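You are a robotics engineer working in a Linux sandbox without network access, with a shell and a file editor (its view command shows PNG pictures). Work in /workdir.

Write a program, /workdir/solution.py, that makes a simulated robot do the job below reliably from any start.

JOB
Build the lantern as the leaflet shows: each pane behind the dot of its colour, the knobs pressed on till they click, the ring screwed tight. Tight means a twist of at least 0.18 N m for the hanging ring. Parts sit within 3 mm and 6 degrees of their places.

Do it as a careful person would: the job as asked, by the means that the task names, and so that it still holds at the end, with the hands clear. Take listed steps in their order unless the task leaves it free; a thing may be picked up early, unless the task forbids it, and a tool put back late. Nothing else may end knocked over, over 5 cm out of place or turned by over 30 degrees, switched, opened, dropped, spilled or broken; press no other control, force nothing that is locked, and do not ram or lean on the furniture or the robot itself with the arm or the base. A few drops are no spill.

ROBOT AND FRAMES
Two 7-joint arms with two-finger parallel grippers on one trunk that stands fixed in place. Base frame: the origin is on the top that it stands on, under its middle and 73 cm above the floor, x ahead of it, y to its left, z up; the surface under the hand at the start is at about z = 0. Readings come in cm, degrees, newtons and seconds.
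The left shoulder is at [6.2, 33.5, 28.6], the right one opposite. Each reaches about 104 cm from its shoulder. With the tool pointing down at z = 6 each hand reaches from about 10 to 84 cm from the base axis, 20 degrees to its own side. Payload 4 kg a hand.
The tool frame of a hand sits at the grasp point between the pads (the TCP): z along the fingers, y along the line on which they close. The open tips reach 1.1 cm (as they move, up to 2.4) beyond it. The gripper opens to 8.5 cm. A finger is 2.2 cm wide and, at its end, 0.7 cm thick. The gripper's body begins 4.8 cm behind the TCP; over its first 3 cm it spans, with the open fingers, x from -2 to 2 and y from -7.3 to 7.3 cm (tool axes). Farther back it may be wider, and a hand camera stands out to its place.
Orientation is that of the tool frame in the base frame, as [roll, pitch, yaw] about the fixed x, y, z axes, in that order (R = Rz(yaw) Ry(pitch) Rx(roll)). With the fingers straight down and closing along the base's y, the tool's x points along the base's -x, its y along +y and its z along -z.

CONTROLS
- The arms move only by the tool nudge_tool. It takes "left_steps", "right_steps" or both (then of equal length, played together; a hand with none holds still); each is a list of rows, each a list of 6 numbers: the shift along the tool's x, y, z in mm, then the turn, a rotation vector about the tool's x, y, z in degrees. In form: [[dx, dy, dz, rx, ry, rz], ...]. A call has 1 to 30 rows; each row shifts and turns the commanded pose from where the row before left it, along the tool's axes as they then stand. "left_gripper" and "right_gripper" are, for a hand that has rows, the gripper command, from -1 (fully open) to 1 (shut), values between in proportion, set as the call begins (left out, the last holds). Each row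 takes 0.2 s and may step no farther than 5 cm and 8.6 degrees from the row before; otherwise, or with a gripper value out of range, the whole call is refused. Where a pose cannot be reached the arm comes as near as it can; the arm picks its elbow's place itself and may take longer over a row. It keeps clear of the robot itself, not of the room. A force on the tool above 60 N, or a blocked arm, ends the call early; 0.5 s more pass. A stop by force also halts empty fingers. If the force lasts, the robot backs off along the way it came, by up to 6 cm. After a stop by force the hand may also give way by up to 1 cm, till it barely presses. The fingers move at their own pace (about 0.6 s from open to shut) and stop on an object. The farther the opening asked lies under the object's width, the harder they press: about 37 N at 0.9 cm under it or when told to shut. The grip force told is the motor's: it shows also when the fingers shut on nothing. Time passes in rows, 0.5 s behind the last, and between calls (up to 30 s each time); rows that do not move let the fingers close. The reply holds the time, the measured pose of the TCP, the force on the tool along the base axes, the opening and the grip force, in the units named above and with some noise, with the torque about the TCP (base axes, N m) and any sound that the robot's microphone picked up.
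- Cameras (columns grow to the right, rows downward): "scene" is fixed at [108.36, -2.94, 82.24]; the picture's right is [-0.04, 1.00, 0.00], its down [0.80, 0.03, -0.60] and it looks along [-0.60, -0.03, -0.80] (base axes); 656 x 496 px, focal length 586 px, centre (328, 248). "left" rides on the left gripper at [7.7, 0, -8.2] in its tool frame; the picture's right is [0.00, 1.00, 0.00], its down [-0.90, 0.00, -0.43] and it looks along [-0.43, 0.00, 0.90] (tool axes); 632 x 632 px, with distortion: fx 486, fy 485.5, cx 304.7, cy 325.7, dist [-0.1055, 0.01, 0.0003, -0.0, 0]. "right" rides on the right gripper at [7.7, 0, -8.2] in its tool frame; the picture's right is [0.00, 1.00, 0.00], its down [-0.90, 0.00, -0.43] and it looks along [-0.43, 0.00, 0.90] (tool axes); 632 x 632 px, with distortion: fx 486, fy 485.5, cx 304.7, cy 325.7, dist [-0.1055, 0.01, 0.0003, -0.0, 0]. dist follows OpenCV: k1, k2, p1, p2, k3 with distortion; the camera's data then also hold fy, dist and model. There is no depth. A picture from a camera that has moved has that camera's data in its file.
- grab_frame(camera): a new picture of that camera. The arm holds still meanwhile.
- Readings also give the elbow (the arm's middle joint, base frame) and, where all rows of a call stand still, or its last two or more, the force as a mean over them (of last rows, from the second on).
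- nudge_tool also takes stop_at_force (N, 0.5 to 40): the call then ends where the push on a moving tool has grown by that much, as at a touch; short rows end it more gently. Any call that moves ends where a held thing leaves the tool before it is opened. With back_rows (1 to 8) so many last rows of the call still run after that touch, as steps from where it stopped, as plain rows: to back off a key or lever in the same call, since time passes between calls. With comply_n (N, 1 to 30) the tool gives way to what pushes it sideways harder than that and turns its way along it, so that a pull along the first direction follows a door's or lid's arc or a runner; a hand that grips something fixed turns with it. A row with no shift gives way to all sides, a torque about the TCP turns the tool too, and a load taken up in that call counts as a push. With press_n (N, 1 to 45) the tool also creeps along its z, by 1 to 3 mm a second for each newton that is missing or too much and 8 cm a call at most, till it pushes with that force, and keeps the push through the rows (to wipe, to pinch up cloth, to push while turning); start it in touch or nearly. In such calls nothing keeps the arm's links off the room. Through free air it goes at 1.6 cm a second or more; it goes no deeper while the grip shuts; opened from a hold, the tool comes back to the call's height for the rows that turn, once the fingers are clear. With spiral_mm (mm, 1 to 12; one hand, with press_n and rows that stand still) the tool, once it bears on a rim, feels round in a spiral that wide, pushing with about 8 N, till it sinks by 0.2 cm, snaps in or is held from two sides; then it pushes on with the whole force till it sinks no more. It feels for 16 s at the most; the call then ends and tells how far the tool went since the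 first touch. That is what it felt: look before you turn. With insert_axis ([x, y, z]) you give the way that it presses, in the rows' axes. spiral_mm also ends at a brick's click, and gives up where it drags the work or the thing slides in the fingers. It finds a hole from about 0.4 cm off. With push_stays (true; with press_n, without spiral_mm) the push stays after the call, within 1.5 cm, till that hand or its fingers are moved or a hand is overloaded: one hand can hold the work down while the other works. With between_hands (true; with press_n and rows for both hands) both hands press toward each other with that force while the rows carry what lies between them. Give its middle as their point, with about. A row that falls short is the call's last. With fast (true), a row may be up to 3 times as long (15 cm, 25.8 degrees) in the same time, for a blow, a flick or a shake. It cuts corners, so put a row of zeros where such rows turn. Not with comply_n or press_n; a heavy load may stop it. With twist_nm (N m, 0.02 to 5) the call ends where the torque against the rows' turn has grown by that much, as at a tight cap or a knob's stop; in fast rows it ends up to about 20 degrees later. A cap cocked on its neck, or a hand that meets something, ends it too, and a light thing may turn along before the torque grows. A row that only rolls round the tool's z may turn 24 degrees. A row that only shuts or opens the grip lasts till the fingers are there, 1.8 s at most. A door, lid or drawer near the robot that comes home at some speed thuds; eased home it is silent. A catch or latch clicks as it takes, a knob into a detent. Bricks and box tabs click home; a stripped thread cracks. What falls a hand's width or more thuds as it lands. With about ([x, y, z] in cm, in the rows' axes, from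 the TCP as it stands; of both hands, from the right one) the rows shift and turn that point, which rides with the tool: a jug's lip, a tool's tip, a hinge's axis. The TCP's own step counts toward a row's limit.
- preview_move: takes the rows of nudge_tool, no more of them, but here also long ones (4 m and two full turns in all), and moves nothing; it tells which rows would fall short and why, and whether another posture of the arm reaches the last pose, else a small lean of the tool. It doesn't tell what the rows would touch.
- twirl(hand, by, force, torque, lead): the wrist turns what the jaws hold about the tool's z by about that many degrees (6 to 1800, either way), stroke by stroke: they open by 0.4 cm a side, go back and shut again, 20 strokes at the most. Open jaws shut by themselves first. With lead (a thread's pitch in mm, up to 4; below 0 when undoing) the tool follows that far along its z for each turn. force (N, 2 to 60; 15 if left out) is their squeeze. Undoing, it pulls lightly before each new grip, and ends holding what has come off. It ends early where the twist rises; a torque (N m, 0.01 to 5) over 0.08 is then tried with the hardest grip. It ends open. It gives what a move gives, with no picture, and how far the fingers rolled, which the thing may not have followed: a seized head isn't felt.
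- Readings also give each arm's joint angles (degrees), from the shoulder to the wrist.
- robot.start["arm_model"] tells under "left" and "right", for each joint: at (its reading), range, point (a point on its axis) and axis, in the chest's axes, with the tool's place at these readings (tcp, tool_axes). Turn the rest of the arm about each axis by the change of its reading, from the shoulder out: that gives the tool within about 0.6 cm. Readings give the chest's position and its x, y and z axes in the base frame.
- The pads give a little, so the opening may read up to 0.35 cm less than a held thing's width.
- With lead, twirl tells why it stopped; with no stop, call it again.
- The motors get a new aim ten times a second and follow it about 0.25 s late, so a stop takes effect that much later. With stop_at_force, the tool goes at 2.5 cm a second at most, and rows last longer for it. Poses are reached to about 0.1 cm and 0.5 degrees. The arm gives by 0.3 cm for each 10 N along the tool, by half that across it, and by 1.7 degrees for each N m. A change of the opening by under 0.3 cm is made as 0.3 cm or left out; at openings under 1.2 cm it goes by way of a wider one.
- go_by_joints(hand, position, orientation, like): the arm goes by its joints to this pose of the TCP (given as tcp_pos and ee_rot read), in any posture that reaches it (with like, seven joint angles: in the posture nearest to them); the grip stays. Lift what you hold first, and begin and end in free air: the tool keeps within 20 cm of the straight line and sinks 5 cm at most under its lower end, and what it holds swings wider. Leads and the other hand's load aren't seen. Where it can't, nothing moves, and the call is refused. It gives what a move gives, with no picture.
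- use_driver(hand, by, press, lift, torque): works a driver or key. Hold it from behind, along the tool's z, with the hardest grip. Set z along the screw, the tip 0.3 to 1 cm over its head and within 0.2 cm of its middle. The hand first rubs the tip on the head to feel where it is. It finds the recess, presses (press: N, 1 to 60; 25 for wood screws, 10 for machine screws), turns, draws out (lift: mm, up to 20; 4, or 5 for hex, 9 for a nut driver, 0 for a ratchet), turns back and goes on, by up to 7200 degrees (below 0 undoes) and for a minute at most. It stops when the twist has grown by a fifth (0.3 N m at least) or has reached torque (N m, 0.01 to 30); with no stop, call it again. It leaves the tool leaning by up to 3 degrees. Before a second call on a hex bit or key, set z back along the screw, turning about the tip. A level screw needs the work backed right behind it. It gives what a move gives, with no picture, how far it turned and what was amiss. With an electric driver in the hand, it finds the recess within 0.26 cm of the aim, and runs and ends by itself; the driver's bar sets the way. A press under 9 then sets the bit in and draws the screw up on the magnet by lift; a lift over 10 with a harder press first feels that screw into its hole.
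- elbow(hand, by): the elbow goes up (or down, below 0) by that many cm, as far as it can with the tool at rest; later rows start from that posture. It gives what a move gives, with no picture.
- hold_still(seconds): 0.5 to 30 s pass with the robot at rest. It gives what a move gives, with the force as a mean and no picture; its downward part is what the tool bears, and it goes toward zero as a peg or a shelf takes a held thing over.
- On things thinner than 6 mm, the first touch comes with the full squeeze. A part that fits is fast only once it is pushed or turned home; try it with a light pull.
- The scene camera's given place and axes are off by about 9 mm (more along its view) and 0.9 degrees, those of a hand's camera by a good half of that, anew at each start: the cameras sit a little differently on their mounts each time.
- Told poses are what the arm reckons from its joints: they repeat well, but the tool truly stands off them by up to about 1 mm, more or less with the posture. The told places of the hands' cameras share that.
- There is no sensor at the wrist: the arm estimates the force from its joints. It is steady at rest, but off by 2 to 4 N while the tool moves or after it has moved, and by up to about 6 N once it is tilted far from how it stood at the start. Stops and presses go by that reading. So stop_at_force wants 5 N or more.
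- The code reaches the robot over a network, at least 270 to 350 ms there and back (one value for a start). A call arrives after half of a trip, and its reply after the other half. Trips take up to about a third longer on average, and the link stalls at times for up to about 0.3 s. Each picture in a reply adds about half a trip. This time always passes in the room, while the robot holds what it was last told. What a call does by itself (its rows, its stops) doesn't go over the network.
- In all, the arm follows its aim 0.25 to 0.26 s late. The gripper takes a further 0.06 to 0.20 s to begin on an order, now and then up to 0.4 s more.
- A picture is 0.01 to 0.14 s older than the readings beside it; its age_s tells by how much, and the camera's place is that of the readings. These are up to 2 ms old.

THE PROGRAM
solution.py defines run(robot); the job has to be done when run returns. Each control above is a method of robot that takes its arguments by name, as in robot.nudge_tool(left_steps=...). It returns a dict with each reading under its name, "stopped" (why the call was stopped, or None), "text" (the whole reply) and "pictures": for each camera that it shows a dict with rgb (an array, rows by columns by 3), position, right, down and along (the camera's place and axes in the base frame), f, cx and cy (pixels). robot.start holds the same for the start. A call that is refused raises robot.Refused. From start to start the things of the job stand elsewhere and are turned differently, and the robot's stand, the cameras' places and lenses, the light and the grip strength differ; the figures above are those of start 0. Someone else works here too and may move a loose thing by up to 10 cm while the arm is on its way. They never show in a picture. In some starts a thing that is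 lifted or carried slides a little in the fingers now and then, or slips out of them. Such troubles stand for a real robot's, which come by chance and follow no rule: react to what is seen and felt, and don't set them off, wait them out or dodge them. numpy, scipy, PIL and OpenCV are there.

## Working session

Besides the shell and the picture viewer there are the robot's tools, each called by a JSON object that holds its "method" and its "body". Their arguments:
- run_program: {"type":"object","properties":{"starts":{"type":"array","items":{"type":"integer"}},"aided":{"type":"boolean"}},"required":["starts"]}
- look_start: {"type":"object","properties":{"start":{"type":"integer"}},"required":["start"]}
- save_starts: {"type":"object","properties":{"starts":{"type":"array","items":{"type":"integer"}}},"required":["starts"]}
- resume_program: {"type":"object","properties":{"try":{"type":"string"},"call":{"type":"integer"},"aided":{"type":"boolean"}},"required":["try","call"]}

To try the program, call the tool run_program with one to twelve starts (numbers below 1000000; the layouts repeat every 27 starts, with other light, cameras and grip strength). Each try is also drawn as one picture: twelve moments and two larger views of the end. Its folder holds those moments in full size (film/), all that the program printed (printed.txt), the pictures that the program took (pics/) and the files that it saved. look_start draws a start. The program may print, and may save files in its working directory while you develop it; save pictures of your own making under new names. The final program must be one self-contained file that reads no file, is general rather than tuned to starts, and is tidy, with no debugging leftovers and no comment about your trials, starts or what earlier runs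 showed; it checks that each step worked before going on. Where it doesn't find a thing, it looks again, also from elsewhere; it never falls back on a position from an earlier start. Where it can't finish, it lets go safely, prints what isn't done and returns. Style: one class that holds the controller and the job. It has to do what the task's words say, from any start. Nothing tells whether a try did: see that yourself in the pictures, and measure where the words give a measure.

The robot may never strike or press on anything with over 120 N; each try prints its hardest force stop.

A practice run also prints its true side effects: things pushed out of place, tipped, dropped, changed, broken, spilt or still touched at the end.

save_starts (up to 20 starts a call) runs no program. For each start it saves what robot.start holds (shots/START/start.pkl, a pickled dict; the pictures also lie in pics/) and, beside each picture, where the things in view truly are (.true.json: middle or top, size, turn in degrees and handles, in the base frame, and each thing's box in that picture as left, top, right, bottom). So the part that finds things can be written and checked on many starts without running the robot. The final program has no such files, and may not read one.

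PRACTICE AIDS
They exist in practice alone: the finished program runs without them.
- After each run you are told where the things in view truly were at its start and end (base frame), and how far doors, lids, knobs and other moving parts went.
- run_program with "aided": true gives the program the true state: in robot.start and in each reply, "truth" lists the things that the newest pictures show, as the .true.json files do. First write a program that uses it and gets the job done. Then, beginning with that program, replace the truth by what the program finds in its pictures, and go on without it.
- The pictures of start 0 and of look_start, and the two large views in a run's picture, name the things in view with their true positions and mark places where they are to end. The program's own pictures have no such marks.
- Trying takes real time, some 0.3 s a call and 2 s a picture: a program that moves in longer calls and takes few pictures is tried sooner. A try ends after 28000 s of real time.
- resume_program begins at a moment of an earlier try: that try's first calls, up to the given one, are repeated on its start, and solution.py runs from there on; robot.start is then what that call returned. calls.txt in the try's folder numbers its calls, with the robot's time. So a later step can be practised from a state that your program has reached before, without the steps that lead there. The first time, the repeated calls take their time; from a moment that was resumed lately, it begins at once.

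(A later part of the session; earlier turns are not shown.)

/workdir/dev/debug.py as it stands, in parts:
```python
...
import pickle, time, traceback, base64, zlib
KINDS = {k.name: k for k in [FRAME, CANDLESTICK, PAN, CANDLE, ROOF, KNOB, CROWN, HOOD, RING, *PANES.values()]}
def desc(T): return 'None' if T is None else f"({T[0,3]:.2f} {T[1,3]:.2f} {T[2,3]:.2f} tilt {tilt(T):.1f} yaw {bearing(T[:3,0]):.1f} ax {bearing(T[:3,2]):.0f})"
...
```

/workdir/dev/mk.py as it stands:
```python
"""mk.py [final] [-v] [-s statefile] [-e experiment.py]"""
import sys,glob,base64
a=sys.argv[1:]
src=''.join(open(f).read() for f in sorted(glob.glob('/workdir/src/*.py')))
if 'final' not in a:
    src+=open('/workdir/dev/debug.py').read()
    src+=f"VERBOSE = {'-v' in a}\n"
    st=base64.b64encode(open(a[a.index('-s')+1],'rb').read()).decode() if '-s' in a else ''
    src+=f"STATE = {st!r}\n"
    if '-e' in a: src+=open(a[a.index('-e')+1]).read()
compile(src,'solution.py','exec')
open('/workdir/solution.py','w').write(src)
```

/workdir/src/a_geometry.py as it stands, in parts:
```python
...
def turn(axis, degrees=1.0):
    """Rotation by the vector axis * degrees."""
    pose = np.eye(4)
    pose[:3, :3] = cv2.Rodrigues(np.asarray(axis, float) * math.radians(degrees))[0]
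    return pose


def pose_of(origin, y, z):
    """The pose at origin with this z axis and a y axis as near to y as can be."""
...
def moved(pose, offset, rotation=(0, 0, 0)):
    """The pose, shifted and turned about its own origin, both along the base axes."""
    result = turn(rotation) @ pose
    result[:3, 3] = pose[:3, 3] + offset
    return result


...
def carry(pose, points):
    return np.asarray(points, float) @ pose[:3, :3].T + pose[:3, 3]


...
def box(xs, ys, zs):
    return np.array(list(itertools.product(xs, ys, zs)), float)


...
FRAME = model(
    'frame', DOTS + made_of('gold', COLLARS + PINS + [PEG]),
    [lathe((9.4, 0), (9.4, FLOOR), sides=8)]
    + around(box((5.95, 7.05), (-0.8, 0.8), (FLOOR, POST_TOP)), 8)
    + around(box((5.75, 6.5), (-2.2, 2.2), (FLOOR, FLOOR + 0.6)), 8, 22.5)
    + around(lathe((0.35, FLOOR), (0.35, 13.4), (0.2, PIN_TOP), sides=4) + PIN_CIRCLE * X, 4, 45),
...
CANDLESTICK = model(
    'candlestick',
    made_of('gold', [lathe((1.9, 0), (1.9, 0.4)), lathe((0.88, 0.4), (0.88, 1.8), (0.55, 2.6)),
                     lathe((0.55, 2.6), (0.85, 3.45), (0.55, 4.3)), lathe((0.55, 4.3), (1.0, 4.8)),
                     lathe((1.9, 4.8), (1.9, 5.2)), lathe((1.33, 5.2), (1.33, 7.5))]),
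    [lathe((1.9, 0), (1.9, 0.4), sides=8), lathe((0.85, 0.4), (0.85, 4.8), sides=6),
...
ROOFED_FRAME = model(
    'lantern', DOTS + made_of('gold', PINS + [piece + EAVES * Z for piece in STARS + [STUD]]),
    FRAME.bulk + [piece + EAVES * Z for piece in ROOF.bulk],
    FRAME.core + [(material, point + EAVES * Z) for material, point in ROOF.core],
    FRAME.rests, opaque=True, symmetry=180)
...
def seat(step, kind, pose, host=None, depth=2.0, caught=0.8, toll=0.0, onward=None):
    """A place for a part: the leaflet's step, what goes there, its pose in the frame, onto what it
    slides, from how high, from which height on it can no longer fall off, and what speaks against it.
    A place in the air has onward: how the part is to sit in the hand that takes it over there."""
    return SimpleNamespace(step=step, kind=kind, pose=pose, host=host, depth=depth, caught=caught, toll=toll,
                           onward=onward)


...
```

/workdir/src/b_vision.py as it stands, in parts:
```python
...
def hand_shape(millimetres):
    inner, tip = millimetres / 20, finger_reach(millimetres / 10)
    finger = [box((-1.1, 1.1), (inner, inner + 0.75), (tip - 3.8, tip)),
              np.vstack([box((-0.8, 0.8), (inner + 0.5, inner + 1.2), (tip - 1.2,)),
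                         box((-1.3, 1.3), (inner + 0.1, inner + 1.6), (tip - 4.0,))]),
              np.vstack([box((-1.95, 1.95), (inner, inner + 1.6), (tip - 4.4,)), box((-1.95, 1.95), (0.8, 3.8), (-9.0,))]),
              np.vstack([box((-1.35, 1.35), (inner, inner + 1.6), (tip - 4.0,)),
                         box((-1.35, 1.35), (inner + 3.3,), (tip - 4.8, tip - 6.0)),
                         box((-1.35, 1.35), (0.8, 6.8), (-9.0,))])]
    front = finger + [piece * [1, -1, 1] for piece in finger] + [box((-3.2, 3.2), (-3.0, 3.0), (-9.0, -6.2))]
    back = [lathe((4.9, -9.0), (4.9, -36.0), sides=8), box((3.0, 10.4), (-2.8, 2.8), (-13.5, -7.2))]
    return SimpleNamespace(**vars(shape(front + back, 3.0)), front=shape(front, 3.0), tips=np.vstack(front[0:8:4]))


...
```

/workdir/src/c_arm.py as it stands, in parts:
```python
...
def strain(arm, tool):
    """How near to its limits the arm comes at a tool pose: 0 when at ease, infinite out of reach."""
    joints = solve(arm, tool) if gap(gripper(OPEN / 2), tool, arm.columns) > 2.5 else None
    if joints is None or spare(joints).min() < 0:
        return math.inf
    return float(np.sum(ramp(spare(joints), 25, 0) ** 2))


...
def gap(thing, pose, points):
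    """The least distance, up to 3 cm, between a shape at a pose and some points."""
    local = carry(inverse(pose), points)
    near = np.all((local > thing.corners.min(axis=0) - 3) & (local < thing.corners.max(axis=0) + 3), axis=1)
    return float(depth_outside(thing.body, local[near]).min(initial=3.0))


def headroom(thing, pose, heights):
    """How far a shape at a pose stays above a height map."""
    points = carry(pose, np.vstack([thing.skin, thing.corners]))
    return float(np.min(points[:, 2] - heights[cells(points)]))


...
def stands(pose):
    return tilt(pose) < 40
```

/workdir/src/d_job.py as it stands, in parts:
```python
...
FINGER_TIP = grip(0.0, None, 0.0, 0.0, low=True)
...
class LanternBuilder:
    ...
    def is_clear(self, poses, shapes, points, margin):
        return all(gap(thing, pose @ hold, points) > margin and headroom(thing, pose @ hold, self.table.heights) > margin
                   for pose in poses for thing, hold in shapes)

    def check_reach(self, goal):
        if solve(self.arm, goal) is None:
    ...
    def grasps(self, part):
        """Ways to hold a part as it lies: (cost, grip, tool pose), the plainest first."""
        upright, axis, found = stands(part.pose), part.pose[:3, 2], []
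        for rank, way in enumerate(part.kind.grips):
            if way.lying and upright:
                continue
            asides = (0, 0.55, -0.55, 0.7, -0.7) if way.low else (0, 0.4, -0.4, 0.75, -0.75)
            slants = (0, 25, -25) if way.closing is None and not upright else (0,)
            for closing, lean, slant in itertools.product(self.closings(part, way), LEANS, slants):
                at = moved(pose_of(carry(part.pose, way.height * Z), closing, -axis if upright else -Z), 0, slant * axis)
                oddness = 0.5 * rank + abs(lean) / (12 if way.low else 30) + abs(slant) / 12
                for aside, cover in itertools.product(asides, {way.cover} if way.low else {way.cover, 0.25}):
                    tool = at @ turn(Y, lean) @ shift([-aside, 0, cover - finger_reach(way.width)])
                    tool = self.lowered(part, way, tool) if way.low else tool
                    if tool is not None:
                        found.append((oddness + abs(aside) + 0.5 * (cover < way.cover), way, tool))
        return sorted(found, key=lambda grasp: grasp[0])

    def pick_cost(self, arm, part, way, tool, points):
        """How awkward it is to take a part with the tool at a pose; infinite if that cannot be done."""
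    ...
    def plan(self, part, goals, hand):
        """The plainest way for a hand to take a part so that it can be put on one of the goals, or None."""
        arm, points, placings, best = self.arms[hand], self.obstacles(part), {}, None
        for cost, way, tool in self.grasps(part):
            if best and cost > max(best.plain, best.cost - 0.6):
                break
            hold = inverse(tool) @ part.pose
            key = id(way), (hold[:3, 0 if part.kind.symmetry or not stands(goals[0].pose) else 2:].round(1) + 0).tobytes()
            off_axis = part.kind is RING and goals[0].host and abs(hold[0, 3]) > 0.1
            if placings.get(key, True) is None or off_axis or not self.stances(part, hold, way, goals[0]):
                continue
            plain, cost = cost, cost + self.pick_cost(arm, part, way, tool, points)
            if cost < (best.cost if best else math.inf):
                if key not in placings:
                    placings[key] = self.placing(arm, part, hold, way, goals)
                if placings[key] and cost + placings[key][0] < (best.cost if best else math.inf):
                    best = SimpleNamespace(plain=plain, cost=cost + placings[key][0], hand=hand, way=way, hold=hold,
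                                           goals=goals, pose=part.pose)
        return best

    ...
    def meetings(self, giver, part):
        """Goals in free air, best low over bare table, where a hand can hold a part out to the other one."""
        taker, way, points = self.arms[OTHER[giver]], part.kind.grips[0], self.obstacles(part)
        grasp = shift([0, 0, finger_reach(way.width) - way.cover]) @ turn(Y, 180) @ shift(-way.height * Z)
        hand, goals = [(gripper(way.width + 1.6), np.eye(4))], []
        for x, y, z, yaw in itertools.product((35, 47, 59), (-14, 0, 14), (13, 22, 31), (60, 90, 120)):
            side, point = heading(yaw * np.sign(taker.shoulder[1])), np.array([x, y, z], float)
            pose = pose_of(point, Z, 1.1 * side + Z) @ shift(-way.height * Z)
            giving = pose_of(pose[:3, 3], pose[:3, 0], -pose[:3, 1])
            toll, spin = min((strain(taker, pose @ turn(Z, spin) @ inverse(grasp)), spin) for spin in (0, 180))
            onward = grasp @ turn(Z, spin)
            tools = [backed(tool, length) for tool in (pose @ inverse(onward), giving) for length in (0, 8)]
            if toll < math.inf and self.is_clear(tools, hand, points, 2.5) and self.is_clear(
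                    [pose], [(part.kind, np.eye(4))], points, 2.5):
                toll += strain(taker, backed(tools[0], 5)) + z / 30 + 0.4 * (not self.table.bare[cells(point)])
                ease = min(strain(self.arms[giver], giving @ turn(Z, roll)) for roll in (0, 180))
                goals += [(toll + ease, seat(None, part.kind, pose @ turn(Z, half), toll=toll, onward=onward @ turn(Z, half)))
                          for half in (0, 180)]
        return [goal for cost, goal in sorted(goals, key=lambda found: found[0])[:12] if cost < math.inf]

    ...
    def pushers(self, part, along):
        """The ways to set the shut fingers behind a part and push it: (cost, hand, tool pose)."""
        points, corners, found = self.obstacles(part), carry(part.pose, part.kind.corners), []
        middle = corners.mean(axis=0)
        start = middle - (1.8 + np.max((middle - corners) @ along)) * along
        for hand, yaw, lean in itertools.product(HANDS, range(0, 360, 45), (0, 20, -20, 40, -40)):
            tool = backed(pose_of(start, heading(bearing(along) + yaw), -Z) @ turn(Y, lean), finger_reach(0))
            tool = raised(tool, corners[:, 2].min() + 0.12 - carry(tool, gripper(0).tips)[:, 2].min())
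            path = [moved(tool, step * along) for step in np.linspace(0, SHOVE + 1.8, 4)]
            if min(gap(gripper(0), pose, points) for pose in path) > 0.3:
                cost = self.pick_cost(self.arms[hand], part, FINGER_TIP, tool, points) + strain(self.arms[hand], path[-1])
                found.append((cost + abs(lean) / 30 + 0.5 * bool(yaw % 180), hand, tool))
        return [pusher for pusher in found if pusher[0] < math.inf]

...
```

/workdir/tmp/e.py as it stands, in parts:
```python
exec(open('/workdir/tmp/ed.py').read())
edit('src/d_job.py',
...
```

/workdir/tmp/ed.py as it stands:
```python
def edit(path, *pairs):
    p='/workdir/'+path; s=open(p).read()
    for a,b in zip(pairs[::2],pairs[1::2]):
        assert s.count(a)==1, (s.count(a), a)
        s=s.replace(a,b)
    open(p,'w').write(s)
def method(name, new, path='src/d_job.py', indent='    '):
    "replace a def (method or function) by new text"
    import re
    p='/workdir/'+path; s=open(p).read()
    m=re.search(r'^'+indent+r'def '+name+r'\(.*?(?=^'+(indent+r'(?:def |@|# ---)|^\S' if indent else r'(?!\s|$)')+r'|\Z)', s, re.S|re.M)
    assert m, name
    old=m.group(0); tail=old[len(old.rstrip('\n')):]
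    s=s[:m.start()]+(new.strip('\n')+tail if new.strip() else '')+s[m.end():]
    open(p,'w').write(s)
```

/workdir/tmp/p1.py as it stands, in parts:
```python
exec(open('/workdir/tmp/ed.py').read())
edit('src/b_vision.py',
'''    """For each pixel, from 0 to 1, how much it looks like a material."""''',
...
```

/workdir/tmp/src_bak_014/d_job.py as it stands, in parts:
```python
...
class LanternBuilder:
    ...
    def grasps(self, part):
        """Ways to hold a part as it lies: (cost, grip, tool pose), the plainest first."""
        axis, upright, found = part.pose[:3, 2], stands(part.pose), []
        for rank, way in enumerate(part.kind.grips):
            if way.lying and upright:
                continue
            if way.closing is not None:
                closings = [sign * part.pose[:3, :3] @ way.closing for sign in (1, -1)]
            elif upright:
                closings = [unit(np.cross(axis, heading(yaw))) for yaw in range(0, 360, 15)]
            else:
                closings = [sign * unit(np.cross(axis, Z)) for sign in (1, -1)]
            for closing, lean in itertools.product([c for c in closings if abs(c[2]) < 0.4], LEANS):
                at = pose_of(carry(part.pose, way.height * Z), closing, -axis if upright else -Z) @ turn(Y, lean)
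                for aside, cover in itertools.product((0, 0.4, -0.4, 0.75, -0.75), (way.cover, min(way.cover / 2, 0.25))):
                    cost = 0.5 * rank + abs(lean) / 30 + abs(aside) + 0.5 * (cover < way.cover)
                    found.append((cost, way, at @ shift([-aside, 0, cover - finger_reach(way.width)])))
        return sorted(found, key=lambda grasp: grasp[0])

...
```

```bash
cd /workdir && cat > tmp/e26.py <<'EOF'
exec(open('/workdir/tmp/ed.py').read())
edit('src/b_vision.py',
"""              np.vstack([box((-1.95, 1.95), (inner, inner + 1.6), (tip - 4.4,)), box((-1.95, 1.95), (0.8, 3.8), (-9.0,))]),
""",
"""              np.vstack([box((-1.95, 1.95), (inner, inner + 1.6), (tip - 4.4,)),
                         box((-1.95, 1.95), (0.8, 3.8), (-9.0,))]),
""")
edit('src/d_job.py',
"""        return all(gap(thing, pose @ hold, points) > margin and headroom(thing, pose @ hold, self.table.heights) > margin
                   for pose in poses for thing, hold in shapes)
""",
"""        return all(gap(thing, pose @ hold, points) > margin
                   and headroom(thing, pose @ hold, self.table.heights) > margin
                   for pose in poses for thing, hold in shapes)
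""",
"""                at = moved(pose_of(carry(part.pose, way.height * Z), closing, -axis if upright else -Z), 0, slant * axis)
""",
"""                at = pose_of(carry(part.pose, way.height * Z), closing, -axis if upright else -Z)
                at = moved(at, 0, slant * axis)
""",
"""            key = id(way), (hold[:3, 0 if part.kind.symmetry or not stands(goals[0].pose) else 2:].round(1) + 0).tobytes()
""",
"""            telling = hold[:3] if part.kind.symmetry or not stands(goals[0].pose) else hold[:3, 2:]
            key = id(way), tuple(telling.round(1).flat)
""",
"""                goals += [(toll + ease, seat(None, part.kind, pose @ turn(Z, half), toll=toll, onward=onward @ turn(Z, half)))
                          for half in (0, 180)]
""",
"""                goals += [(toll + ease, seat(None, part.kind, pose @ half, toll=toll, onward=onward @ half))
                          for half in (turn(Z, 0), turn(Z, 180))]
""",
"""                cost = self.pick_cost(self.arms[hand], part, FINGER_TIP, tool, points) + strain(self.arms[hand], path[-1])
""",
"""                arm = self.arms[hand]
                cost = self.pick_cost(arm, part, FINGER_TIP, tool, points) + strain(arm, path[-1])
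""")
edit('dev/debug.py', "[FRAME, CANDLESTICK,", "[FRAME, ROOFED_FRAME, CANDLESTICK,")
EOF
python3 tmp/e26.py; grep -n "KINDS *=" dev/*.py tmp/*.py | head; awk 'length>120 {print FILENAME":"FNR": "length}' src/*.py; python3 -m pyflakes --version 2>&1 | head -1; python3 dev/mk.py -v && time python3 tmp/mock.py 020_start8 2>&1 | tail -30
```

```text
dev/debug.py:5:KINDS = {k.name: k for k in [FRAME, ROOFED_FRAME, CANDLESTICK, PAN, CANDLE, ROOF, KNOB, CROWN, HOOD, RING, *PANES.values()]}
tmp/off.py:5:KINDS = {k.name: k for k in [FRAME, CANDLESTICK, PAN, CANDLE, ROOF, KNOB, CROWN, HOOD, RING, *PANES.values()]}
tmp/solution_020.py:1738:KINDS = {k.name: k for k in [FRAME, CANDLESTICK, PAN, CANDLE, ROOF, KNOB, CROWN, HOOD, RING, *PANES.values()]}
python3.13: No module named pyflakes
candlestick True 19 40
drip pan: test
drip pan True 59 130
candle True 77 169
red pane True 96 212
blue pane True 114 252
green pane True 132 292
yellow pane: test
yellow pane True 172 379
red pane True 190 419
blue pane True 208 459
green pane True 226 498
yellow pane True 244 538
roof True 263 578
knob True 296 649
knob True 328 716
knob True 360 784
knob True 392 851
crown True 413 898
smoke hood True 433 943
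ring True 526 1196
All parts are fitted.
real	0m33.342s
user	0m28.958s
sys	0m0.213s
```

```bash
cd /workdir && sed -i 's/\[FRAME, CANDLESTICK,/[FRAME, ROOFED_FRAME, CANDLESTICK,/' tmp/off.py && rm -rf tmp/src_bak_026 && cp -r src tmp/src_bak_026 && python3 dev/mk.py -v
```

```text
(no output)
```

{"method": "run_program", "body": {"starts": [148,123,124,125,126,127,128,129,130,131,132,133]}}

```text
start 148: the program ran to its end; ended at 2074 s after 784 calls; force stops 0; side effects: none; picture: runs/026_start148/film.png
truly, at the start (base frame, cm): lantern frame middle [45.5, -2.4, 7.6], turned 168.0 degrees; lantern candlestick middle [30.1, 17.5, 4.6], turned 21.0 degrees; drip pan middle [39.6, 20.9, 1.4], turned 135.0 degrees; lantern candle middle [29.6, 10.0, 3.3], turned 135.0 degrees; red lantern pane middle [65.2, -19.0, 6.8], turned 135.0 degrees; yellow lantern pane middle [66.0, -28.0, 6.8], turned 135.0 degrees; green lantern pane middle [67.2, -12.7, 6.8], turned 135.0 degrees; blue lantern pane middle [72.3, -26.0, 6.8], turned 135.0 degrees; red lantern pane middle [57.0, -27.2, 6.8], turned 135.0 degrees; yellow lantern pane middle [74.2, -19.8, 6.8], turned 135.0 degrees; green lantern pane middle [59.0, -20.9, 6.8], turned 135.0 degrees; blue lantern pane middle [64.1, -34.2, 6.8], turned 135.0 degrees; lantern roof middle [11.7, 16.8, 5.0], turned -136.0 degrees; lantern crown middle [26.7, 24.4, 1.7], turned 28.0 degrees; smoke hood middle [21.4, 29.1, 1.4], turned -150.0 degrees; acorn knob middle [69.6, -6.7, 1.9], turned 135.0 degrees
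truly, at the end (base frame, cm): lantern frame middle [45.6, -2.4, 7.6], turned 168.0 degrees; blue lantern pane middle [50.6, -5.9, 7.8], turned -125.0 degrees; red lantern pane middle [51.6, -1.4, 7.8], turned 100.0 degrees; yellow lantern pane middle [49.1, 2.6, 7.8], turned 146.0 degrees; green lantern pane middle [46.6, -8.5, 7.8], turned -170.0 degrees; lantern roof middle [45.6, -2.4, 18.1], turned 167.0 degrees; lantern crown middle [45.5, -2.5, 18.8], turned -43.0 degrees; smoke hood middle [45.6, -2.4, 20.8], turned 55.0 degrees; acorn knob middle [38.8, -6.8, 15.3], turned -170.0 degrees; acorn knob middle [41.2, 4.4, 15.3], turned 179.0 degrees; acorn knob middle [52.4, 2.0, 15.3], turned -147.0 degrees; acorn knob middle [50.0, -9.2, 15.3], turned -77.0 degrees; hanging ring middle [45.6, -2.4, 23.6], turned -102.0 degrees
[587] crown: something is in the way: stopped in row 6 (left hand): the held thing lef
[784] All parts are fitted.

start 123: the program ran to its end; ended at 1864 s after 724 calls; force stops 0; side effects: none; picture: runs/026_start123/film.png
truly, at the start (base frame, cm): lantern frame middle [46.9, -11.4, 7.6], turned -79.0 degrees; lantern candlestick middle [49.5, 11.2, 4.6], turned 90.0 degrees; drip pan middle [57.8, 11.8, 1.4], turned 90.0 degrees; lantern candle middle [43.0, 11.2, 3.3], turned 90.0 degrees; red lantern pane middle [48.0, -34.4, 6.8], turned 92.0 degrees; yellow lantern pane middle [42.5, -41.6, 6.8], turned 92.0 degrees; green lantern pane middle [53.7, -31.2, 6.8], turned 92.0 degrees; blue lantern pane middle [48.4, -44.4, 6.8], turned 92.0 degrees; red lantern pane middle [36.4, -34.8, 6.8], turned 92.0 degrees; yellow lantern pane middle [54.1, -41.2, 6.8], turned 92.0 degrees; green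 lantern pane middle [42.1, -31.6, 6.8], turned 92.0 degrees; blue lantern pane middle [36.8, -44.8, 6.8], turned 92.0 degrees; lantern roof middle [43.7, 26.1, 5.0], turned -85.0 degrees; lantern crown middle [57.8, 20.5, 1.7], turned 90.0 degrees; smoke hood middle [58.0, 33.6, 1.4], turned -79.0 degrees; acorn knob middle [59.6, -28.5, 1.9], turned 92.0 degrees
truly, at the end (base frame, cm): lantern frame middle [47.1, -11.6, 7.6], turned -82.0 degrees; green lantern pane middle [41.8, -14.7, 7.8], turned 120.0 degrees; blue lantern pane middle [45.6, -17.6, 7.8], turned -15.0 degrees; red lantern pane middle [50.2, -17.0, 7.8], turned -150.0 degrees; yellow lantern pane middle [53.0, -13.2, 7.8], turned -105.0 degrees; green lantern pane middle [52.5, -8.5, 7.8], turned 120.0 degrees; lantern roof middle [47.1, -11.6, 18.1], turned -83.0 degrees; lantern crown middle [47.1, -11.6, 18.8], turned 155.0 degrees; smoke hood middle [47.1, -11.6, 20.8], turned 40.0 degrees; acorn knob middle [42.2, -18.1, 15.3], turned -152.0 degrees; acorn knob middle [52.0, -5.2, 15.3], turned 78.0 degrees; acorn knob middle [40.7, -6.7, 15.3], turned 95.0 degrees; acorn knob middle [53.5, -16.5, 15.3], turned -33.0 degrees; hanging ring middle [47.1, -11.6, 23.6], turned 73.0 degrees; orange t-shirt middle [17.4, -55.8, 3.7], its own corners (two of the hem, then the upper outer ends) [[24.1, -55.6, 0.8], [18.5, -56.0, 0.8], [14.1, -46.3, 0.7], [22.9, -63.5, 0.7]], the middle of its top edge [7.1, -54.7, 0.8], 21% lying open; small wash basket middle [17.0, -54.8, 3.3], turned 90.0 degrees
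[164] blue pane: something is in the way: stopped in row 4 (right hand): the held thin
[183] blue pane: the fingers met something
[724] All parts are fitted.

start 124: the program ran to its end; ended at 2229 s after 792 calls; force stops 0; side effects: none; picture: runs/026_start124/film.png
truly, at the start (base frame, cm): lantern frame middle [46.4, -3.0, 7.6], turned -5.0 degrees; lantern candlestick middle [41.4, 11.8, 1.9], turned 52.0 degrees; drip pan middle [39.6, 20.9, 1.4], turned 135.0 degrees; lantern candle middle [34.2, 16.8, 3.3], turned 53.0 degrees; red lantern pane middle [65.2, -19.0, 6.8], turned 135.0 degrees; yellow lantern pane middle [66.0, -28.0, 6.8], turned 135.0 degrees; green lantern pane middle [67.2, -12.7, 6.8], turned 135.0 degrees; blue lantern pane middle [72.3, -26.0, 6.8], turned 135.0 degrees; red lantern pane middle [57.0, -27.2, 6.8], turned 135.0 degrees; yellow lantern pane middle [74.2, -19.8, 6.8], turned 135.0 degrees; green lantern pane middle [59.0, -20.9, 6.8], turned 135.0 degrees; blue lantern pane middle [64.1, -34.2, 6.8], turned 135.0 degrees; lantern roof middle [20.2, 19.4, 5.0], turned 135.0 degrees; lantern crown middle [29.8, 25.4, 1.7], turned -54.0 degrees; smoke hood middle [25.7, 40.9, 1.1], turned -134.0 degrees; acorn knob middle [69.7, -6.7, 1.9], turned 135.0 degrees
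truly, at the end (base frame, cm): lantern frame middle [46.5, -3.0, 7.6], turned -5.0 degrees; red lantern pane middle [52.4, -1.1, 7.8], turned -72.0 degrees; yellow lantern pane middle [49.4, 2.4, 7.8], turned 152.0 degrees; green lantern pane middle [48.4, -8.9, 7.8], turned 17.0 degrees; blue lantern pane middle [52.0, -5.9, 7.8], turned 62.0 degrees; lantern roof middle [46.5, -3.0, 18.1], turned -96.0 degrees; lantern crown middle [46.4, -3.1, 18.8], turned 133.0 degrees; smoke hood middle [46.5, -3.0, 20.8], turned -52.0 degrees; acorn knob middle [41.3, 3.2, 15.3], turned 107.0 degrees; acorn knob middle [40.2, -8.2, 15.3], turned 176.0 degrees; acorn knob middle [51.7, -9.3, 15.3], turned -99.0 degrees; acorn knob middle [52.7, 2.1, 15.3], turned -111.0 degrees; hanging ring middle [46.5, -3.0, 23.6], turned -126.0 degrees
[460] knob: the fingers missed it
[466] knob: it is not where it was seen before
[792] All parts are fitted.

start 125: the program ran to its end; ended at 2037 s after 786 calls; force stops 0; side effects: none; picture: runs/026_start125/film.png
truly, at the start (base frame, cm): lantern frame middle [45.9, -5.5, 7.6], turned -146.0 degrees; lantern candlestick middle [36.5, 13.3, 4.6], turned 96.0 degrees; drip pan middle [39.6, 20.9, 1.4], turned 135.0 degrees; lantern candle middle [30.3, 6.4, 3.3], turned -72.0 degrees; red lantern pane middle [65.2, -19.0, 6.8], turned 135.0 degrees; yellow lantern pane middle [66.0, -28.0, 6.8], turned 135.0 degrees; green lantern pane middle [67.2, -12.7, 6.8], turned 135.0 degrees; blue lantern pane middle [72.3, -26.0, 6.8], turned 135.0 degrees; red lantern pane middle [57.0, -27.2, 6.8], turned 135.0 degrees; yellow lantern pane middle [74.2, -19.8, 6.8], turned 135.0 degrees; green lantern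 pane middle [59.0, -20.9, 6.8], turned 135.0 degrees; blue lantern pane middle [64.1, -34.2, 6.8], turned 135.0 degrees; lantern roof middle [17.2, 21.3, 5.0], turned 137.0 degrees; lantern crown middle [31.3, 26.0, 1.7], turned -168.0 degrees; smoke hood middle [20.2, 40.2, 0.6], turned 66.0 degrees; acorn knob middle [69.6, -6.7, 1.9], turned 135.0 degrees
truly, at the end (base frame, cm): lantern frame middle [45.9, -5.6, 7.6], turned -146.0 degrees; red lantern pane middle [49.4, -0.5, 7.8], turned 146.0 degrees; red lantern pane middle [42.5, -10.8, 7.8], turned -34.0 degrees; yellow lantern pane middle [47.2, -11.7, 7.8], turned -169.0 degrees; green lantern pane middle [51.1, -9.1, 7.8], turned 56.0 degrees; blue lantern pane middle [52.0, -4.4, 7.8], turned 101.0 degrees; lantern roof middle [45.9, -5.6, 18.1], turned 33.0 degrees; lantern crown middle [46.0, -5.5, 18.8], turned -77.0 degrees; smoke hood middle [46.0, -5.6, 20.8], turned -85.0 degrees; acorn knob middle [53.9, -7.2, 15.3], turned -95.0 degrees; acorn knob middle [44.4, -13.5, 15.3], turned -28.0 degrees; acorn knob middle [47.5, 2.4, 15.3], turned 19.0 degrees; acorn knob middle [38.0, -4.0, 15.3], turned 100.0 degrees; hanging ring middle [45.9, -5.6, 23.6], turned -109.0 degrees; lantern leaflet middle [26.2, -24.7, 13.3], turned 129.0 degrees
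[785] All parts are fitted.

start 126: the program ran to its end; ended at 1800 s after 692 calls; force stops 0; side effects: none; picture: runs/026_start126/film.png
truly, at the start (base frame, cm): lantern frame middle [44.8, -2.4, 7.6], turned 146.0 degrees; lantern candlestick middle [34.2, 14.6, 4.6], turned 135.0 degrees; drip pan middle [39.6, 20.9, 1.4], turned 135.0 degrees; lantern candle middle [27.7, 12.0, 3.3], turned -154.0 degrees; red lantern pane middle [64.7, -18.5, 6.8], turned 132.0 degrees; yellow lantern pane middle [65.0, -27.6, 6.8], turned 132.0 degrees; green lantern pane middle [67.0, -12.4, 6.8], turned 132.0 degrees; blue lantern pane middle [71.4, -25.9, 6.8], turned 132.0 degrees; red lantern pane middle [56.1, -26.3, 6.8], turned 132.0 degrees; yellow lantern pane middle [73.7, -19.8, 6.8], turned 132.0 degrees; green lantern pane middle [58.4, -20.2, 6.8], turned 132.0 degrees; blue lantern pane middle [62.7, -33.7, 6.8], turned 132.0 degrees; lantern roof middle [14.9, 18.6, 5.0], turned 89.0 degrees; lantern crown middle [32.7, 25.7, 1.7], turned -24.0 degrees; smoke hood middle [23.2, 37.0, 1.2], turned 137.0 degrees; acorn knob middle [69.8, -6.5, 1.9], turned 132.0 degrees
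truly, at the end (base frame, cm): lantern frame middle [44.8, -2.4, 7.6], turned 146.0 degrees; red lantern pane middle [50.9, -3.6, 7.8], turned 78.0 degrees; green lantern pane middle [43.6, -8.5, 7.8], turned -12.0 degrees; yellow lantern pane middle [49.9, 1.1, 7.8], turned -57.0 degrees; blue lantern pane middle [48.2, -7.5, 7.8], turned 33.0 degrees; lantern roof middle [44.8, -2.4, 18.1], turned -125.0 degrees; lantern crown middle [44.8, -2.4, 18.8], turned 43.0 degrees; smoke hood middle [44.8, -2.3, 20.8], turned 139.0 degrees; acorn knob middle [52.8, -0.9, 15.3], turned -129.0 degrees; acorn knob middle [36.8, -3.9, 15.3], turned 163.0 degrees; acorn knob middle [43.3, 5.6, 15.3], turned 24.0 degrees; acorn knob middle [46.3, -10.3, 15.3], turned -105.0 degrees; hanging ring middle [44.8, -2.4, 23.6], turned -117.0 degrees; lantern leaflet middle [27.6, -25.3, 13.3], turned 130.0 degrees
[285] blue pane: something is in the way: stopped in row 4 (right hand): the held thin
[692] All parts are fitted.

start 127: the program ran to its end; ended at 1751 s after 668 calls; force stops 0; side effects: none; picture: runs/026_start127/film.png
truly, at the start (base frame, cm): lantern frame middle [42.8, -8.8, 7.6], turned -74.0 degrees; lantern candlestick middle [49.5, 11.2, 4.6], turned 90.0 degrees; drip pan middle [58.8, 10.0, 1.4], turned 139.0 degrees; lantern candle middle [39.5, 15.3, 3.3], turned 62.0 degrees; red lantern pane middle [48.5, -34.0, 6.8], turned 87.0 degrees; yellow lantern pane middle [42.4, -40.7, 6.8], turned 87.0 degrees; green lantern pane middle [54.5, -31.3, 6.8], turned 87.0 degrees; blue lantern pane middle [48.0, -44.0, 6.8], turned 87.0 degrees; red lantern pane middle [36.9, -33.4, 6.8], turned 87.0 degrees; yellow lantern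 pane middle [54.0, -41.3, 6.8], turned 87.0 degrees; green lantern pane middle [42.9, -30.7, 6.8], turned 87.0 degrees; blue lantern pane middle [36.4, -43.4, 6.8], turned 87.0 degrees; lantern roof middle [44.3, 28.5, 5.0], turned 141.0 degrees; lantern crown middle [60.1, 22.5, 1.7], turned -45.0 degrees; smoke hood middle [60.8, 39.4, 0.6], turned -19.0 degrees; acorn knob middle [60.6, -29.1, 1.9], turned 87.0 degrees
truly, at the end (base frame, cm): lantern frame middle [42.9, -8.8, 7.6], turned -74.0 degrees; green lantern pane middle [38.0, -12.7, 7.8], turned 129.0 degrees; red lantern pane middle [46.8, -13.6, 7.8], turned 39.0 degrees; yellow lantern pane middle [49.0, -9.5, 7.8], turned 84.0 degrees; blue lantern pane middle [42.3, -15.0, 7.8], turned -7.0 degrees; lantern roof middle [42.9, -8.8, 18.1], turned -165.0 degrees; lantern crown middle [43.0, -8.8, 18.8], turned 31.0 degrees; smoke hood middle [43.0, -8.8, 20.8], turned 95.0 degrees; acorn knob middle [39.0, -15.9, 15.3], turned -54.0 degrees; acorn knob middle [50.0, -12.7, 15.3], turned 164.0 degrees; acorn knob middle [35.8, -4.9, 15.3], turned -11.0 degrees; acorn knob middle [46.8, -1.7, 15.3], turned -57.0 degrees; hanging ring middle [42.9, -8.8, 23.6], turned 149.0 degrees; orange t-shirt middle [17.4, -55.8, 3.7], its own corners (two of the hem, then the upper outer ends) [[24.1, -55.6, 0.8], [18.5, -56.0, 0.8], [14.1, -46.3, 0.7], [22.8, -63.5, 0.7]], the middle of its top edge [7.0, -54.7, 0.8], 21% lying open; small wash basket middle [17.0, -54.8, 3.3], turned 90.0 degrees
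[544] ring: the fingers met something
[668] All parts are fitted.

start 128: the program ran to its end; ended at 2038 s after 750 calls; force stops 0; side effects: none; picture: runs/026_start128/film.png
truly, at the start (base frame, cm): lantern frame middle [46.4, 1.6, 7.6], turned -139.0 degrees; lantern candlestick middle [34.2, 14.6, 4.6], turned 135.0 degrees; drip pan middle [38.2, 22.1, 1.4], turned -40.0 degrees; lantern candle middle [29.6, 10.0, 3.3], turned 135.0 degrees; red lantern pane middle [65.1, -18.8, 6.8], turned 133.0 degrees; yellow lantern pane middle [65.7, -27.9, 6.8], turned 133.0 degrees; green lantern pane middle [67.2, -12.6, 6.8], turned 133.0 degrees; blue lantern pane middle [71.9, -26.0, 6.8], turned 133.0 degrees; red lantern pane middle [56.6, -26.8, 6.8], turned 133.0 degrees; yellow lantern pane middle [74.1, -19.9, 6.8], turned 133.0 degrees; green lantern pane middle [58.8, -20.6, 6.8], turned 133.0 degrees; blue lantern pane middle [63.5, -34.0, 6.8], turned 133.0 degrees; lantern roof middle [20.2, 17.5, 5.0], turned 122.0 degrees; lantern crown middle [32.4, 30.0, 1.7], turned -59.0 degrees; smoke hood middle [24.3, 38.6, 1.2], turned -139.0 degrees; acorn knob middle [69.8, -6.7, 1.9], turned 133.0 degrees
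truly, at the end (base frame, cm): lantern frame middle [46.4, 1.6, 7.6], turned -138.0 degrees; yellow lantern pane middle [48.5, -4.2, 7.8], turned 19.0 degrees; green lantern pane middle [52.0, -1.0, 7.8], turned -116.0 degrees; blue lantern pane middle [52.3, 3.7, 7.8], turned 109.0 degrees; lantern roof middle [46.4, 1.6, 18.1], turned -139.0 degrees; lantern crown middle [46.4, 1.6, 18.8], turned 26.0 degrees; smoke hood middle [46.4, 1.7, 20.8], turned -76.0 degrees; acorn knob middle [54.5, 1.1, 15.3], turned 155.0 degrees; acorn knob middle [38.4, 2.1, 15.3], turned 123.0 degrees; acorn knob middle [46.9, 9.7, 15.3], turned 39.0 degrees; acorn knob middle [45.9, -6.5, 15.3], turned -37.0 degrees; hanging ring middle [46.4, 1.6, 23.6], turned -96.0 degrees; lantern leaflet middle [26.7, -24.3, 13.3], turned 138.0 degrees
[531] smoke hood: it is out of reach
[588] smoke hood: the fingers met something
[602] smoke hood: the fingers met something
[616] smoke hood: the fingers met something
[750] All parts are fitted.

start 129: the program ran to its end; ended at 2041 s after 769 calls; force stops 0; side effects: none; picture: runs/026_start129/film.png
truly, at the start (base frame, cm): lantern frame middle [43.8, -3.2, 7.6], turned -54.0 degrees; lantern candlestick middle [34.5, 14.1, 4.6], turned -104.0 degrees; drip pan middle [41.6, 18.9, 1.4], turned 120.0 degrees; lantern candle middle [27.3, 9.0, 3.3], turned -157.0 degrees; red lantern pane middle [65.3, -17.6, 6.8], turned 138.0 degrees; yellow lantern pane middle [66.5, -26.6, 6.8], turned 138.0 degrees; green lantern pane middle [66.9, -11.3, 6.8], turned 138.0 degrees; blue lantern pane middle [72.7, -24.4, 6.8], turned 138.0 degrees; red lantern pane middle [57.4, -26.2, 6.8], turned 138.0 degrees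; yellow lantern pane middle [74.3, -18.1, 6.8], turned 138.0 degrees; green lantern pane middle [59.1, -19.9, 6.8], turned 138.0 degrees; blue lantern pane middle [64.9, -32.9, 6.8], turned 138.0 degrees; lantern roof middle [18.4, 20.7, 5.0], turned 88.0 degrees; lantern crown middle [35.4, 25.1, 1.7], turned 130.0 degrees; smoke hood middle [26.4, 36.1, 1.2], turned -35.0 degrees; acorn knob middle [69.1, -5.2, 1.9], turned 138.0 degrees
truly, at the end (base frame, cm): lantern frame middle [44.0, -3.3, 7.6], turned -54.0 degrees; blue lantern pane middle [45.4, -9.3, 7.8], turned -167.0 degrees; red lantern pane middle [49.2, -6.5, 7.8], turned -122.0 degrees; yellow lantern pane middle [50.0, -1.9, 7.8], turned -76.0 degrees; green lantern pane middle [47.2, 2.0, 7.8], turned 148.0 degrees; lantern roof middle [44.0, -3.3, 18.1], turned -145.0 degrees; lantern crown middle [44.0, -3.3, 18.8], turned -49.0 degrees; smoke hood middle [44.0, -3.4, 20.8], turned -158.0 degrees; acorn knob middle [42.6, -11.3, 15.3], turned 151.0 degrees; acorn knob middle [36.0, -2.0, 15.3], turned 172.0 degrees; acorn knob middle [52.0, -4.6, 15.3], turned -119.0 degrees; acorn knob middle [45.3, 4.7, 15.3], turned 66.0 degrees; hanging ring middle [44.0, -3.3, 23.6], turned -162.0 degrees
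[403] knob: it is out of reach
[769] All parts are fitted.

start 130: the program ran to its end; ended at 2213 s after 1045 calls; force stops 0; side effects: none; picture: runs/026_start130/film.png
truly, at the start (base frame, cm): lantern frame middle [48.1, -5.6, 7.6], turned 34.0 degrees; lantern candlestick middle [37.5, 13.9, 4.6], turned -92.0 degrees; drip pan middle [42.5, 21.3, 1.4], turned 129.0 degrees; lantern candle middle [31.1, 9.6, 3.3], turned 135.0 degrees; red lantern pane middle [65.2, -19.0, 6.8], turned 135.0 degrees; yellow lantern pane middle [66.0, -28.0, 6.8], turned 135.0 degrees; green lantern pane middle [67.2, -12.7, 6.8], turned 135.0 degrees; blue lantern pane middle [72.3, -26.0, 6.8], turned 135.0 degrees; red lantern pane middle [57.0, -27.2, 6.8], turned 135.0 degrees; yellow lantern pane middle [74.2, -19.8, 6.8], turned 135.0 degrees; green lantern pane middle [59.0, -20.9, 6.8], turned 135.0 degrees; blue lantern pane middle [64.1, -34.2, 6.8], turned 135.0 degrees; lantern roof middle [15.3, 18.0, 5.0], turned 8.0 degrees; lantern crown middle [23.0, 39.8, 0.9], turned -131.0 degrees; smoke hood middle [32.3, 22.6, 1.4], turned -42.0 degrees; acorn knob middle [69.6, -6.7, 1.9], turned 135.0 degrees
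truly, at the end (base frame, cm): lantern frame middle [48.1, -5.6, 7.6], turned 34.0 degrees; lantern candlestick middle [48.1, -5.6, 5.6], turned -163.0 degrees; drip pan middle [48.2, -5.6, 7.7], turned 110.0 degrees; lantern candle middle [48.2, -5.6, 10.3], turned -169.0 degrees; red lantern pane middle [65.2, -19.0, 6.8], turned 135.0 degrees; yellow lantern pane middle [66.0, -28.0, 6.8], turned 135.0 degrees; green lantern pane middle [67.2, -12.7, 6.8], turned 135.0 degrees; blue lantern pane middle [72.3, -26.0, 6.8], turned 135.0 degrees; red lantern pane middle [57.0, -27.2, 6.8], turned 135.0 degrees; yellow lantern pane middle [74.2, -19.8, 6.8], turned 135.0 degrees; green lantern pane middle [59.0, -20.9, 6.8], turned 135.0 degrees; blue lantern pane middle [64.1, -34.2, 6.8], turned 135.0 degrees; lantern roof middle [15.3, 18.0, 5.0], turned 8.0 degrees; lantern crown middle [23.0, 39.8, 0.9], turned -131.0 degrees; smoke hood middle [32.3, 22.6, 1.4], turned -42.0 degrees; acorn knob middle [69.6, -6.7, 1.9], turned 135.0 degrees
[169] red pane: it is nowhere to be seen
[204] red pane: it is nowhere to be seen
[239] red pane: it is nowhere to be seen
[274] yellow pane: it is nowhere to be seen
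[309] yellow pane: it is nowhere to be seen
[344] yellow pane: it is nowhere to be seen
[379] green pane: it is nowhere to be seen
[414] green pane: it is nowhere to be seen
[449] green pane: it is nowhere to be seen
[484] blue pane: it is nowhere to be seen
[519] blue pane: it is nowhere to be seen
[554] blue pane: it is nowhere to be seen
[589] red pane: it is nowhere to be seen
[624] red pane: it is nowhere to be seen
[659] red pane: it is nowhere to be seen
[694] yellow pane: it is nowhere to be seen
[729] yellow pane: it is nowhere to be seen
[764] yellow pane: it is nowhere to be seen
[799] green pane: it is nowhere to be seen
[834] green pane: it is nowhere to be seen
[869] green pane: it is nowhere to be seen
[904] blue pane: it is nowhere to be seen
[939] blue pane: it is nowhere to be seen
[974] blue pane: it is nowhere to be seen
[1009] red pane: it is nowhere to be seen
[1044] red pane: it is nowhere to be seen
[1045] Not fitted: red pane, yellow pane, green pane, blue pane, red pane, yellow pane,

start 131: the program ran to its end; ended at 1789 s after 665 calls; force stops 0; side effects: none; picture: runs/026_start131/film.png
truly, at the start (base frame, cm): lantern frame middle [49.9, -11.4, 7.6], turned -67.0 degrees; lantern candlestick middle [49.5, 11.2, 4.6], turned 90.0 degrees; drip pan middle [57.5, 13.1, 1.4], turned -108.0 degrees; lantern candle middle [44.9, 14.4, 3.3], turned 38.0 degrees; red lantern pane middle [47.7, -34.5, 6.8], turned 90.0 degrees; yellow lantern pane middle [41.9, -41.5, 6.8], turned 90.0 degrees; green lantern pane middle [53.5, -31.5, 6.8], turned 90.0 degrees; blue lantern pane middle [47.7, -44.5, 6.8], turned 90.0 degrees; red lantern pane middle [36.1, -34.5, 6.8], turned 90.0 degrees; yellow lantern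 pane middle [53.5, -41.5, 6.8], turned 90.0 degrees; green lantern pane middle [41.9, -31.5, 6.8], turned 90.0 degrees; blue lantern pane middle [36.1, -44.5, 6.8], turned 90.0 degrees; lantern roof middle [43.6, 34.7, 5.0], turned 62.0 degrees; lantern crown middle [57.8, 20.5, 1.7], turned 90.0 degrees; smoke hood middle [62.5, 29.5, 1.3], turned 51.0 degrees; acorn knob middle [59.5, -29.0, 1.9], turned 90.0 degrees
truly, at the end (base frame, cm): lantern frame middle [49.9, -11.4, 7.6], turned -66.0 degrees; red lantern pane middle [54.4, -15.7, 7.8], turned -133.0 degrees; yellow lantern pane middle [56.1, -11.3, 7.8], turned 90.0 degrees; blue lantern pane middle [50.1, -17.6, 7.8], turned -179.0 degrees; lantern roof middle [49.9, -11.4, 18.1], turned -67.0 degrees; lantern crown middle [49.9, -11.5, 18.8], turned 109.0 degrees; smoke hood middle [49.9, -11.4, 20.8], turned -87.0 degrees; acorn knob middle [47.0, -19.0, 15.3], turned -89.0 degrees; acorn knob middle [57.5, -14.4, 15.3], turned -158.0 degrees; acorn knob middle [42.4, -8.5, 15.3], turned 136.0 degrees; acorn knob middle [52.9, -3.9, 15.3], turned -21.0 degrees; hanging ring middle [49.9, -11.4, 23.6], turned -108.0 degrees; orange t-shirt middle [17.4, -55.8, 3.7], its own corners (two of the hem, then the upper outer ends) [[24.1, -55.6, 0.8], [18.5, -56.0, 0.8], [14.1, -46.3, 0.7], [22.9, -63.5, 0.7]], the middle of its top edge [7.1, -54.7, 0.8], 21% lying open; small wash basket middle [17.0, -54.8, 3.3], turned 90.0 degrees
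[665] All parts are fitted.

start 132: the program ran to its end; ended at 2108 s after 777 calls; force stops 0; side effects: none; picture: runs/026_start132/film.png
truly, at the start (base frame, cm): lantern frame middle [48.0, -1.6, 7.6], turned 19.0 degrees; lantern candlestick middle [37.1, 14.4, 4.6], turned -78.0 degrees; drip pan middle [40.9, 22.3, 1.4], turned 62.0 degrees; lantern candle middle [29.6, 10.0, 3.3], turned 135.0 degrees; red lantern pane middle [65.3, -18.4, 6.8], turned 135.0 degrees; yellow lantern pane middle [66.1, -27.5, 6.8], turned 135.0 degrees; green lantern pane middle [67.3, -12.2, 6.8], turned 135.0 degrees; blue lantern pane middle [72.3, -25.5, 6.8], turned 135.0 degrees; red lantern pane middle [57.1, -26.6, 6.8], turned 135.0 degrees; yellow lantern pane middle [74.3, -19.3, 6.8], turned 135.0 degrees; green lantern pane middle [59.1, -20.4, 6.8], turned 135.0 degrees; blue lantern pane middle [64.1, -33.7, 6.8], turned 135.0 degrees; lantern roof middle [14.0, 14.6, 5.0], turned -132.0 degrees; lantern crown middle [23.8, 40.0, 0.9], turned -22.0 degrees; smoke hood middle [30.4, 23.3, 1.4], turned -121.0 degrees; acorn knob middle [67.4, -6.5, 1.5], turned -84.0 degrees
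truly, at the end (base frame, cm): lantern frame middle [48.0, -1.8, 7.6], turned 17.0 degrees; red lantern pane middle [52.7, 2.1, 7.8], turned 130.0 degrees; blue lantern pane middle [54.1, -2.4, 7.8], turned -95.0 degrees; yellow lantern pane middle [48.5, 4.3, 7.8], turned 175.0 degrees; lantern roof middle [48.0, -1.8, 18.1], turned -164.0 degrees; lantern crown middle [48.0, -1.8, 18.8], turned -156.0 degrees; smoke hood middle [48.0, -1.8, 20.8], turned 67.0 degrees; acorn knob middle [55.1, -5.6, 15.3], turned -46.0 degrees; acorn knob middle [40.8, 1.9, 15.3], turned 98.0 degrees; acorn knob middle [44.2, -9.0, 15.3], turned -139.0 degrees; acorn knob middle [51.8, 5.3, 15.3], turned 94.0 degrees; hanging ring middle [48.0, -1.8, 23.6], turned 159.0 degrees
[331] roof: something is in the way: stopped in row 4 (left hand): the held thing left
[595] crown: the fingers met something
[609] crown: the fingers met something
[776] All parts are fitted.

start 133: the program ran to its end; ended at 1707 s after 652 calls; force stops 0; side effects: none; picture: runs/026_start133/film.png
truly, at the start (base frame, cm): lantern frame middle [44.8, -8.4, 7.6], turned 85.0 degrees; lantern candlestick middle [44.6, 16.6, 4.6], turned -99.0 degrees; drip pan middle [57.8, 11.8, 1.4], turned 90.0 degrees; lantern candle middle [51.2, 13.4, 3.3], turned -177.0 degrees; red lantern pane middle [47.6, -34.5, 6.8], turned 91.0 degrees; yellow lantern pane middle [42.0, -41.6, 6.8], turned 91.0 degrees; green lantern pane middle [53.3, -31.4, 6.8], turned 91.0 degrees; blue lantern pane middle [47.8, -44.5, 6.8], turned 91.0 degrees; red lantern pane middle [36.0, -34.8, 6.8], turned 91.0 degrees; yellow lantern pane middle [53.6, -41.4, 6.8], turned 91.0 degrees;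 green lantern pane middle [41.7, -31.6, 6.8], turned 91.0 degrees; blue lantern pane middle [36.2, -44.8, 6.8], turned 91.0 degrees; lantern roof middle [40.3, 32.0, 5.0], turned -160.0 degrees; lantern crown middle [61.0, 22.6, 1.7], turned -57.0 degrees; smoke hood middle [56.7, 34.9, 1.2], turned 77.0 degrees; acorn knob middle [59.3, -28.7, 1.9], turned 91.0 degrees
truly, at the end (base frame, cm): lantern frame middle [44.9, -8.4, 7.6], turned 85.0 degrees; red lantern pane middle [46.9, -14.3, 7.8], turned 18.0 degrees; yellow lantern pane middle [50.4, -11.3, 7.8], turned -117.0 degrees; green lantern pane middle [50.8, -6.5, 7.8], turned 108.0 degrees; blue lantern pane middle [47.8, -2.9, 7.8], turned -27.0 degrees; green lantern pane middle [39.0, -10.3, 7.8], turned -72.0 degrees; blue lantern pane middle [42.1, -13.9, 7.8], turned -28.0 degrees; lantern roof middle [44.9, -8.4, 18.1], turned 175.0 degrees; lantern crown middle [45.0, -8.4, 18.8], turned 0.0 degrees; smoke hood middle [45.0, -8.4, 20.8], turned 63.0 degrees; acorn knob middle [50.1, -14.6, 15.3], turned 144.0 degrees; acorn knob middle [51.1, -3.1, 15.3], turned -109.0 degrees; acorn knob middle [38.7, -13.6, 15.3], turned -46.0 degrees; hanging ring middle [44.9, -8.4, 23.6], turned 150.0 degrees; orange t-shirt middle [17.4, -55.8, 3.7], its own corners (two of the hem, then the upper outer ends) [[24.1, -55.6, 0.8], [18.5, -56.0, 0.8], [14.1, -46.3, 0.7], [22.9, -63.5, 0.7]], the middle of its top edge [7.1, -54.7, 0.8], 21% lying open; small wash basket middle [17.0, -54.8, 3.3], turned 90.0 degrees
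[652] All parts are fitted.
```

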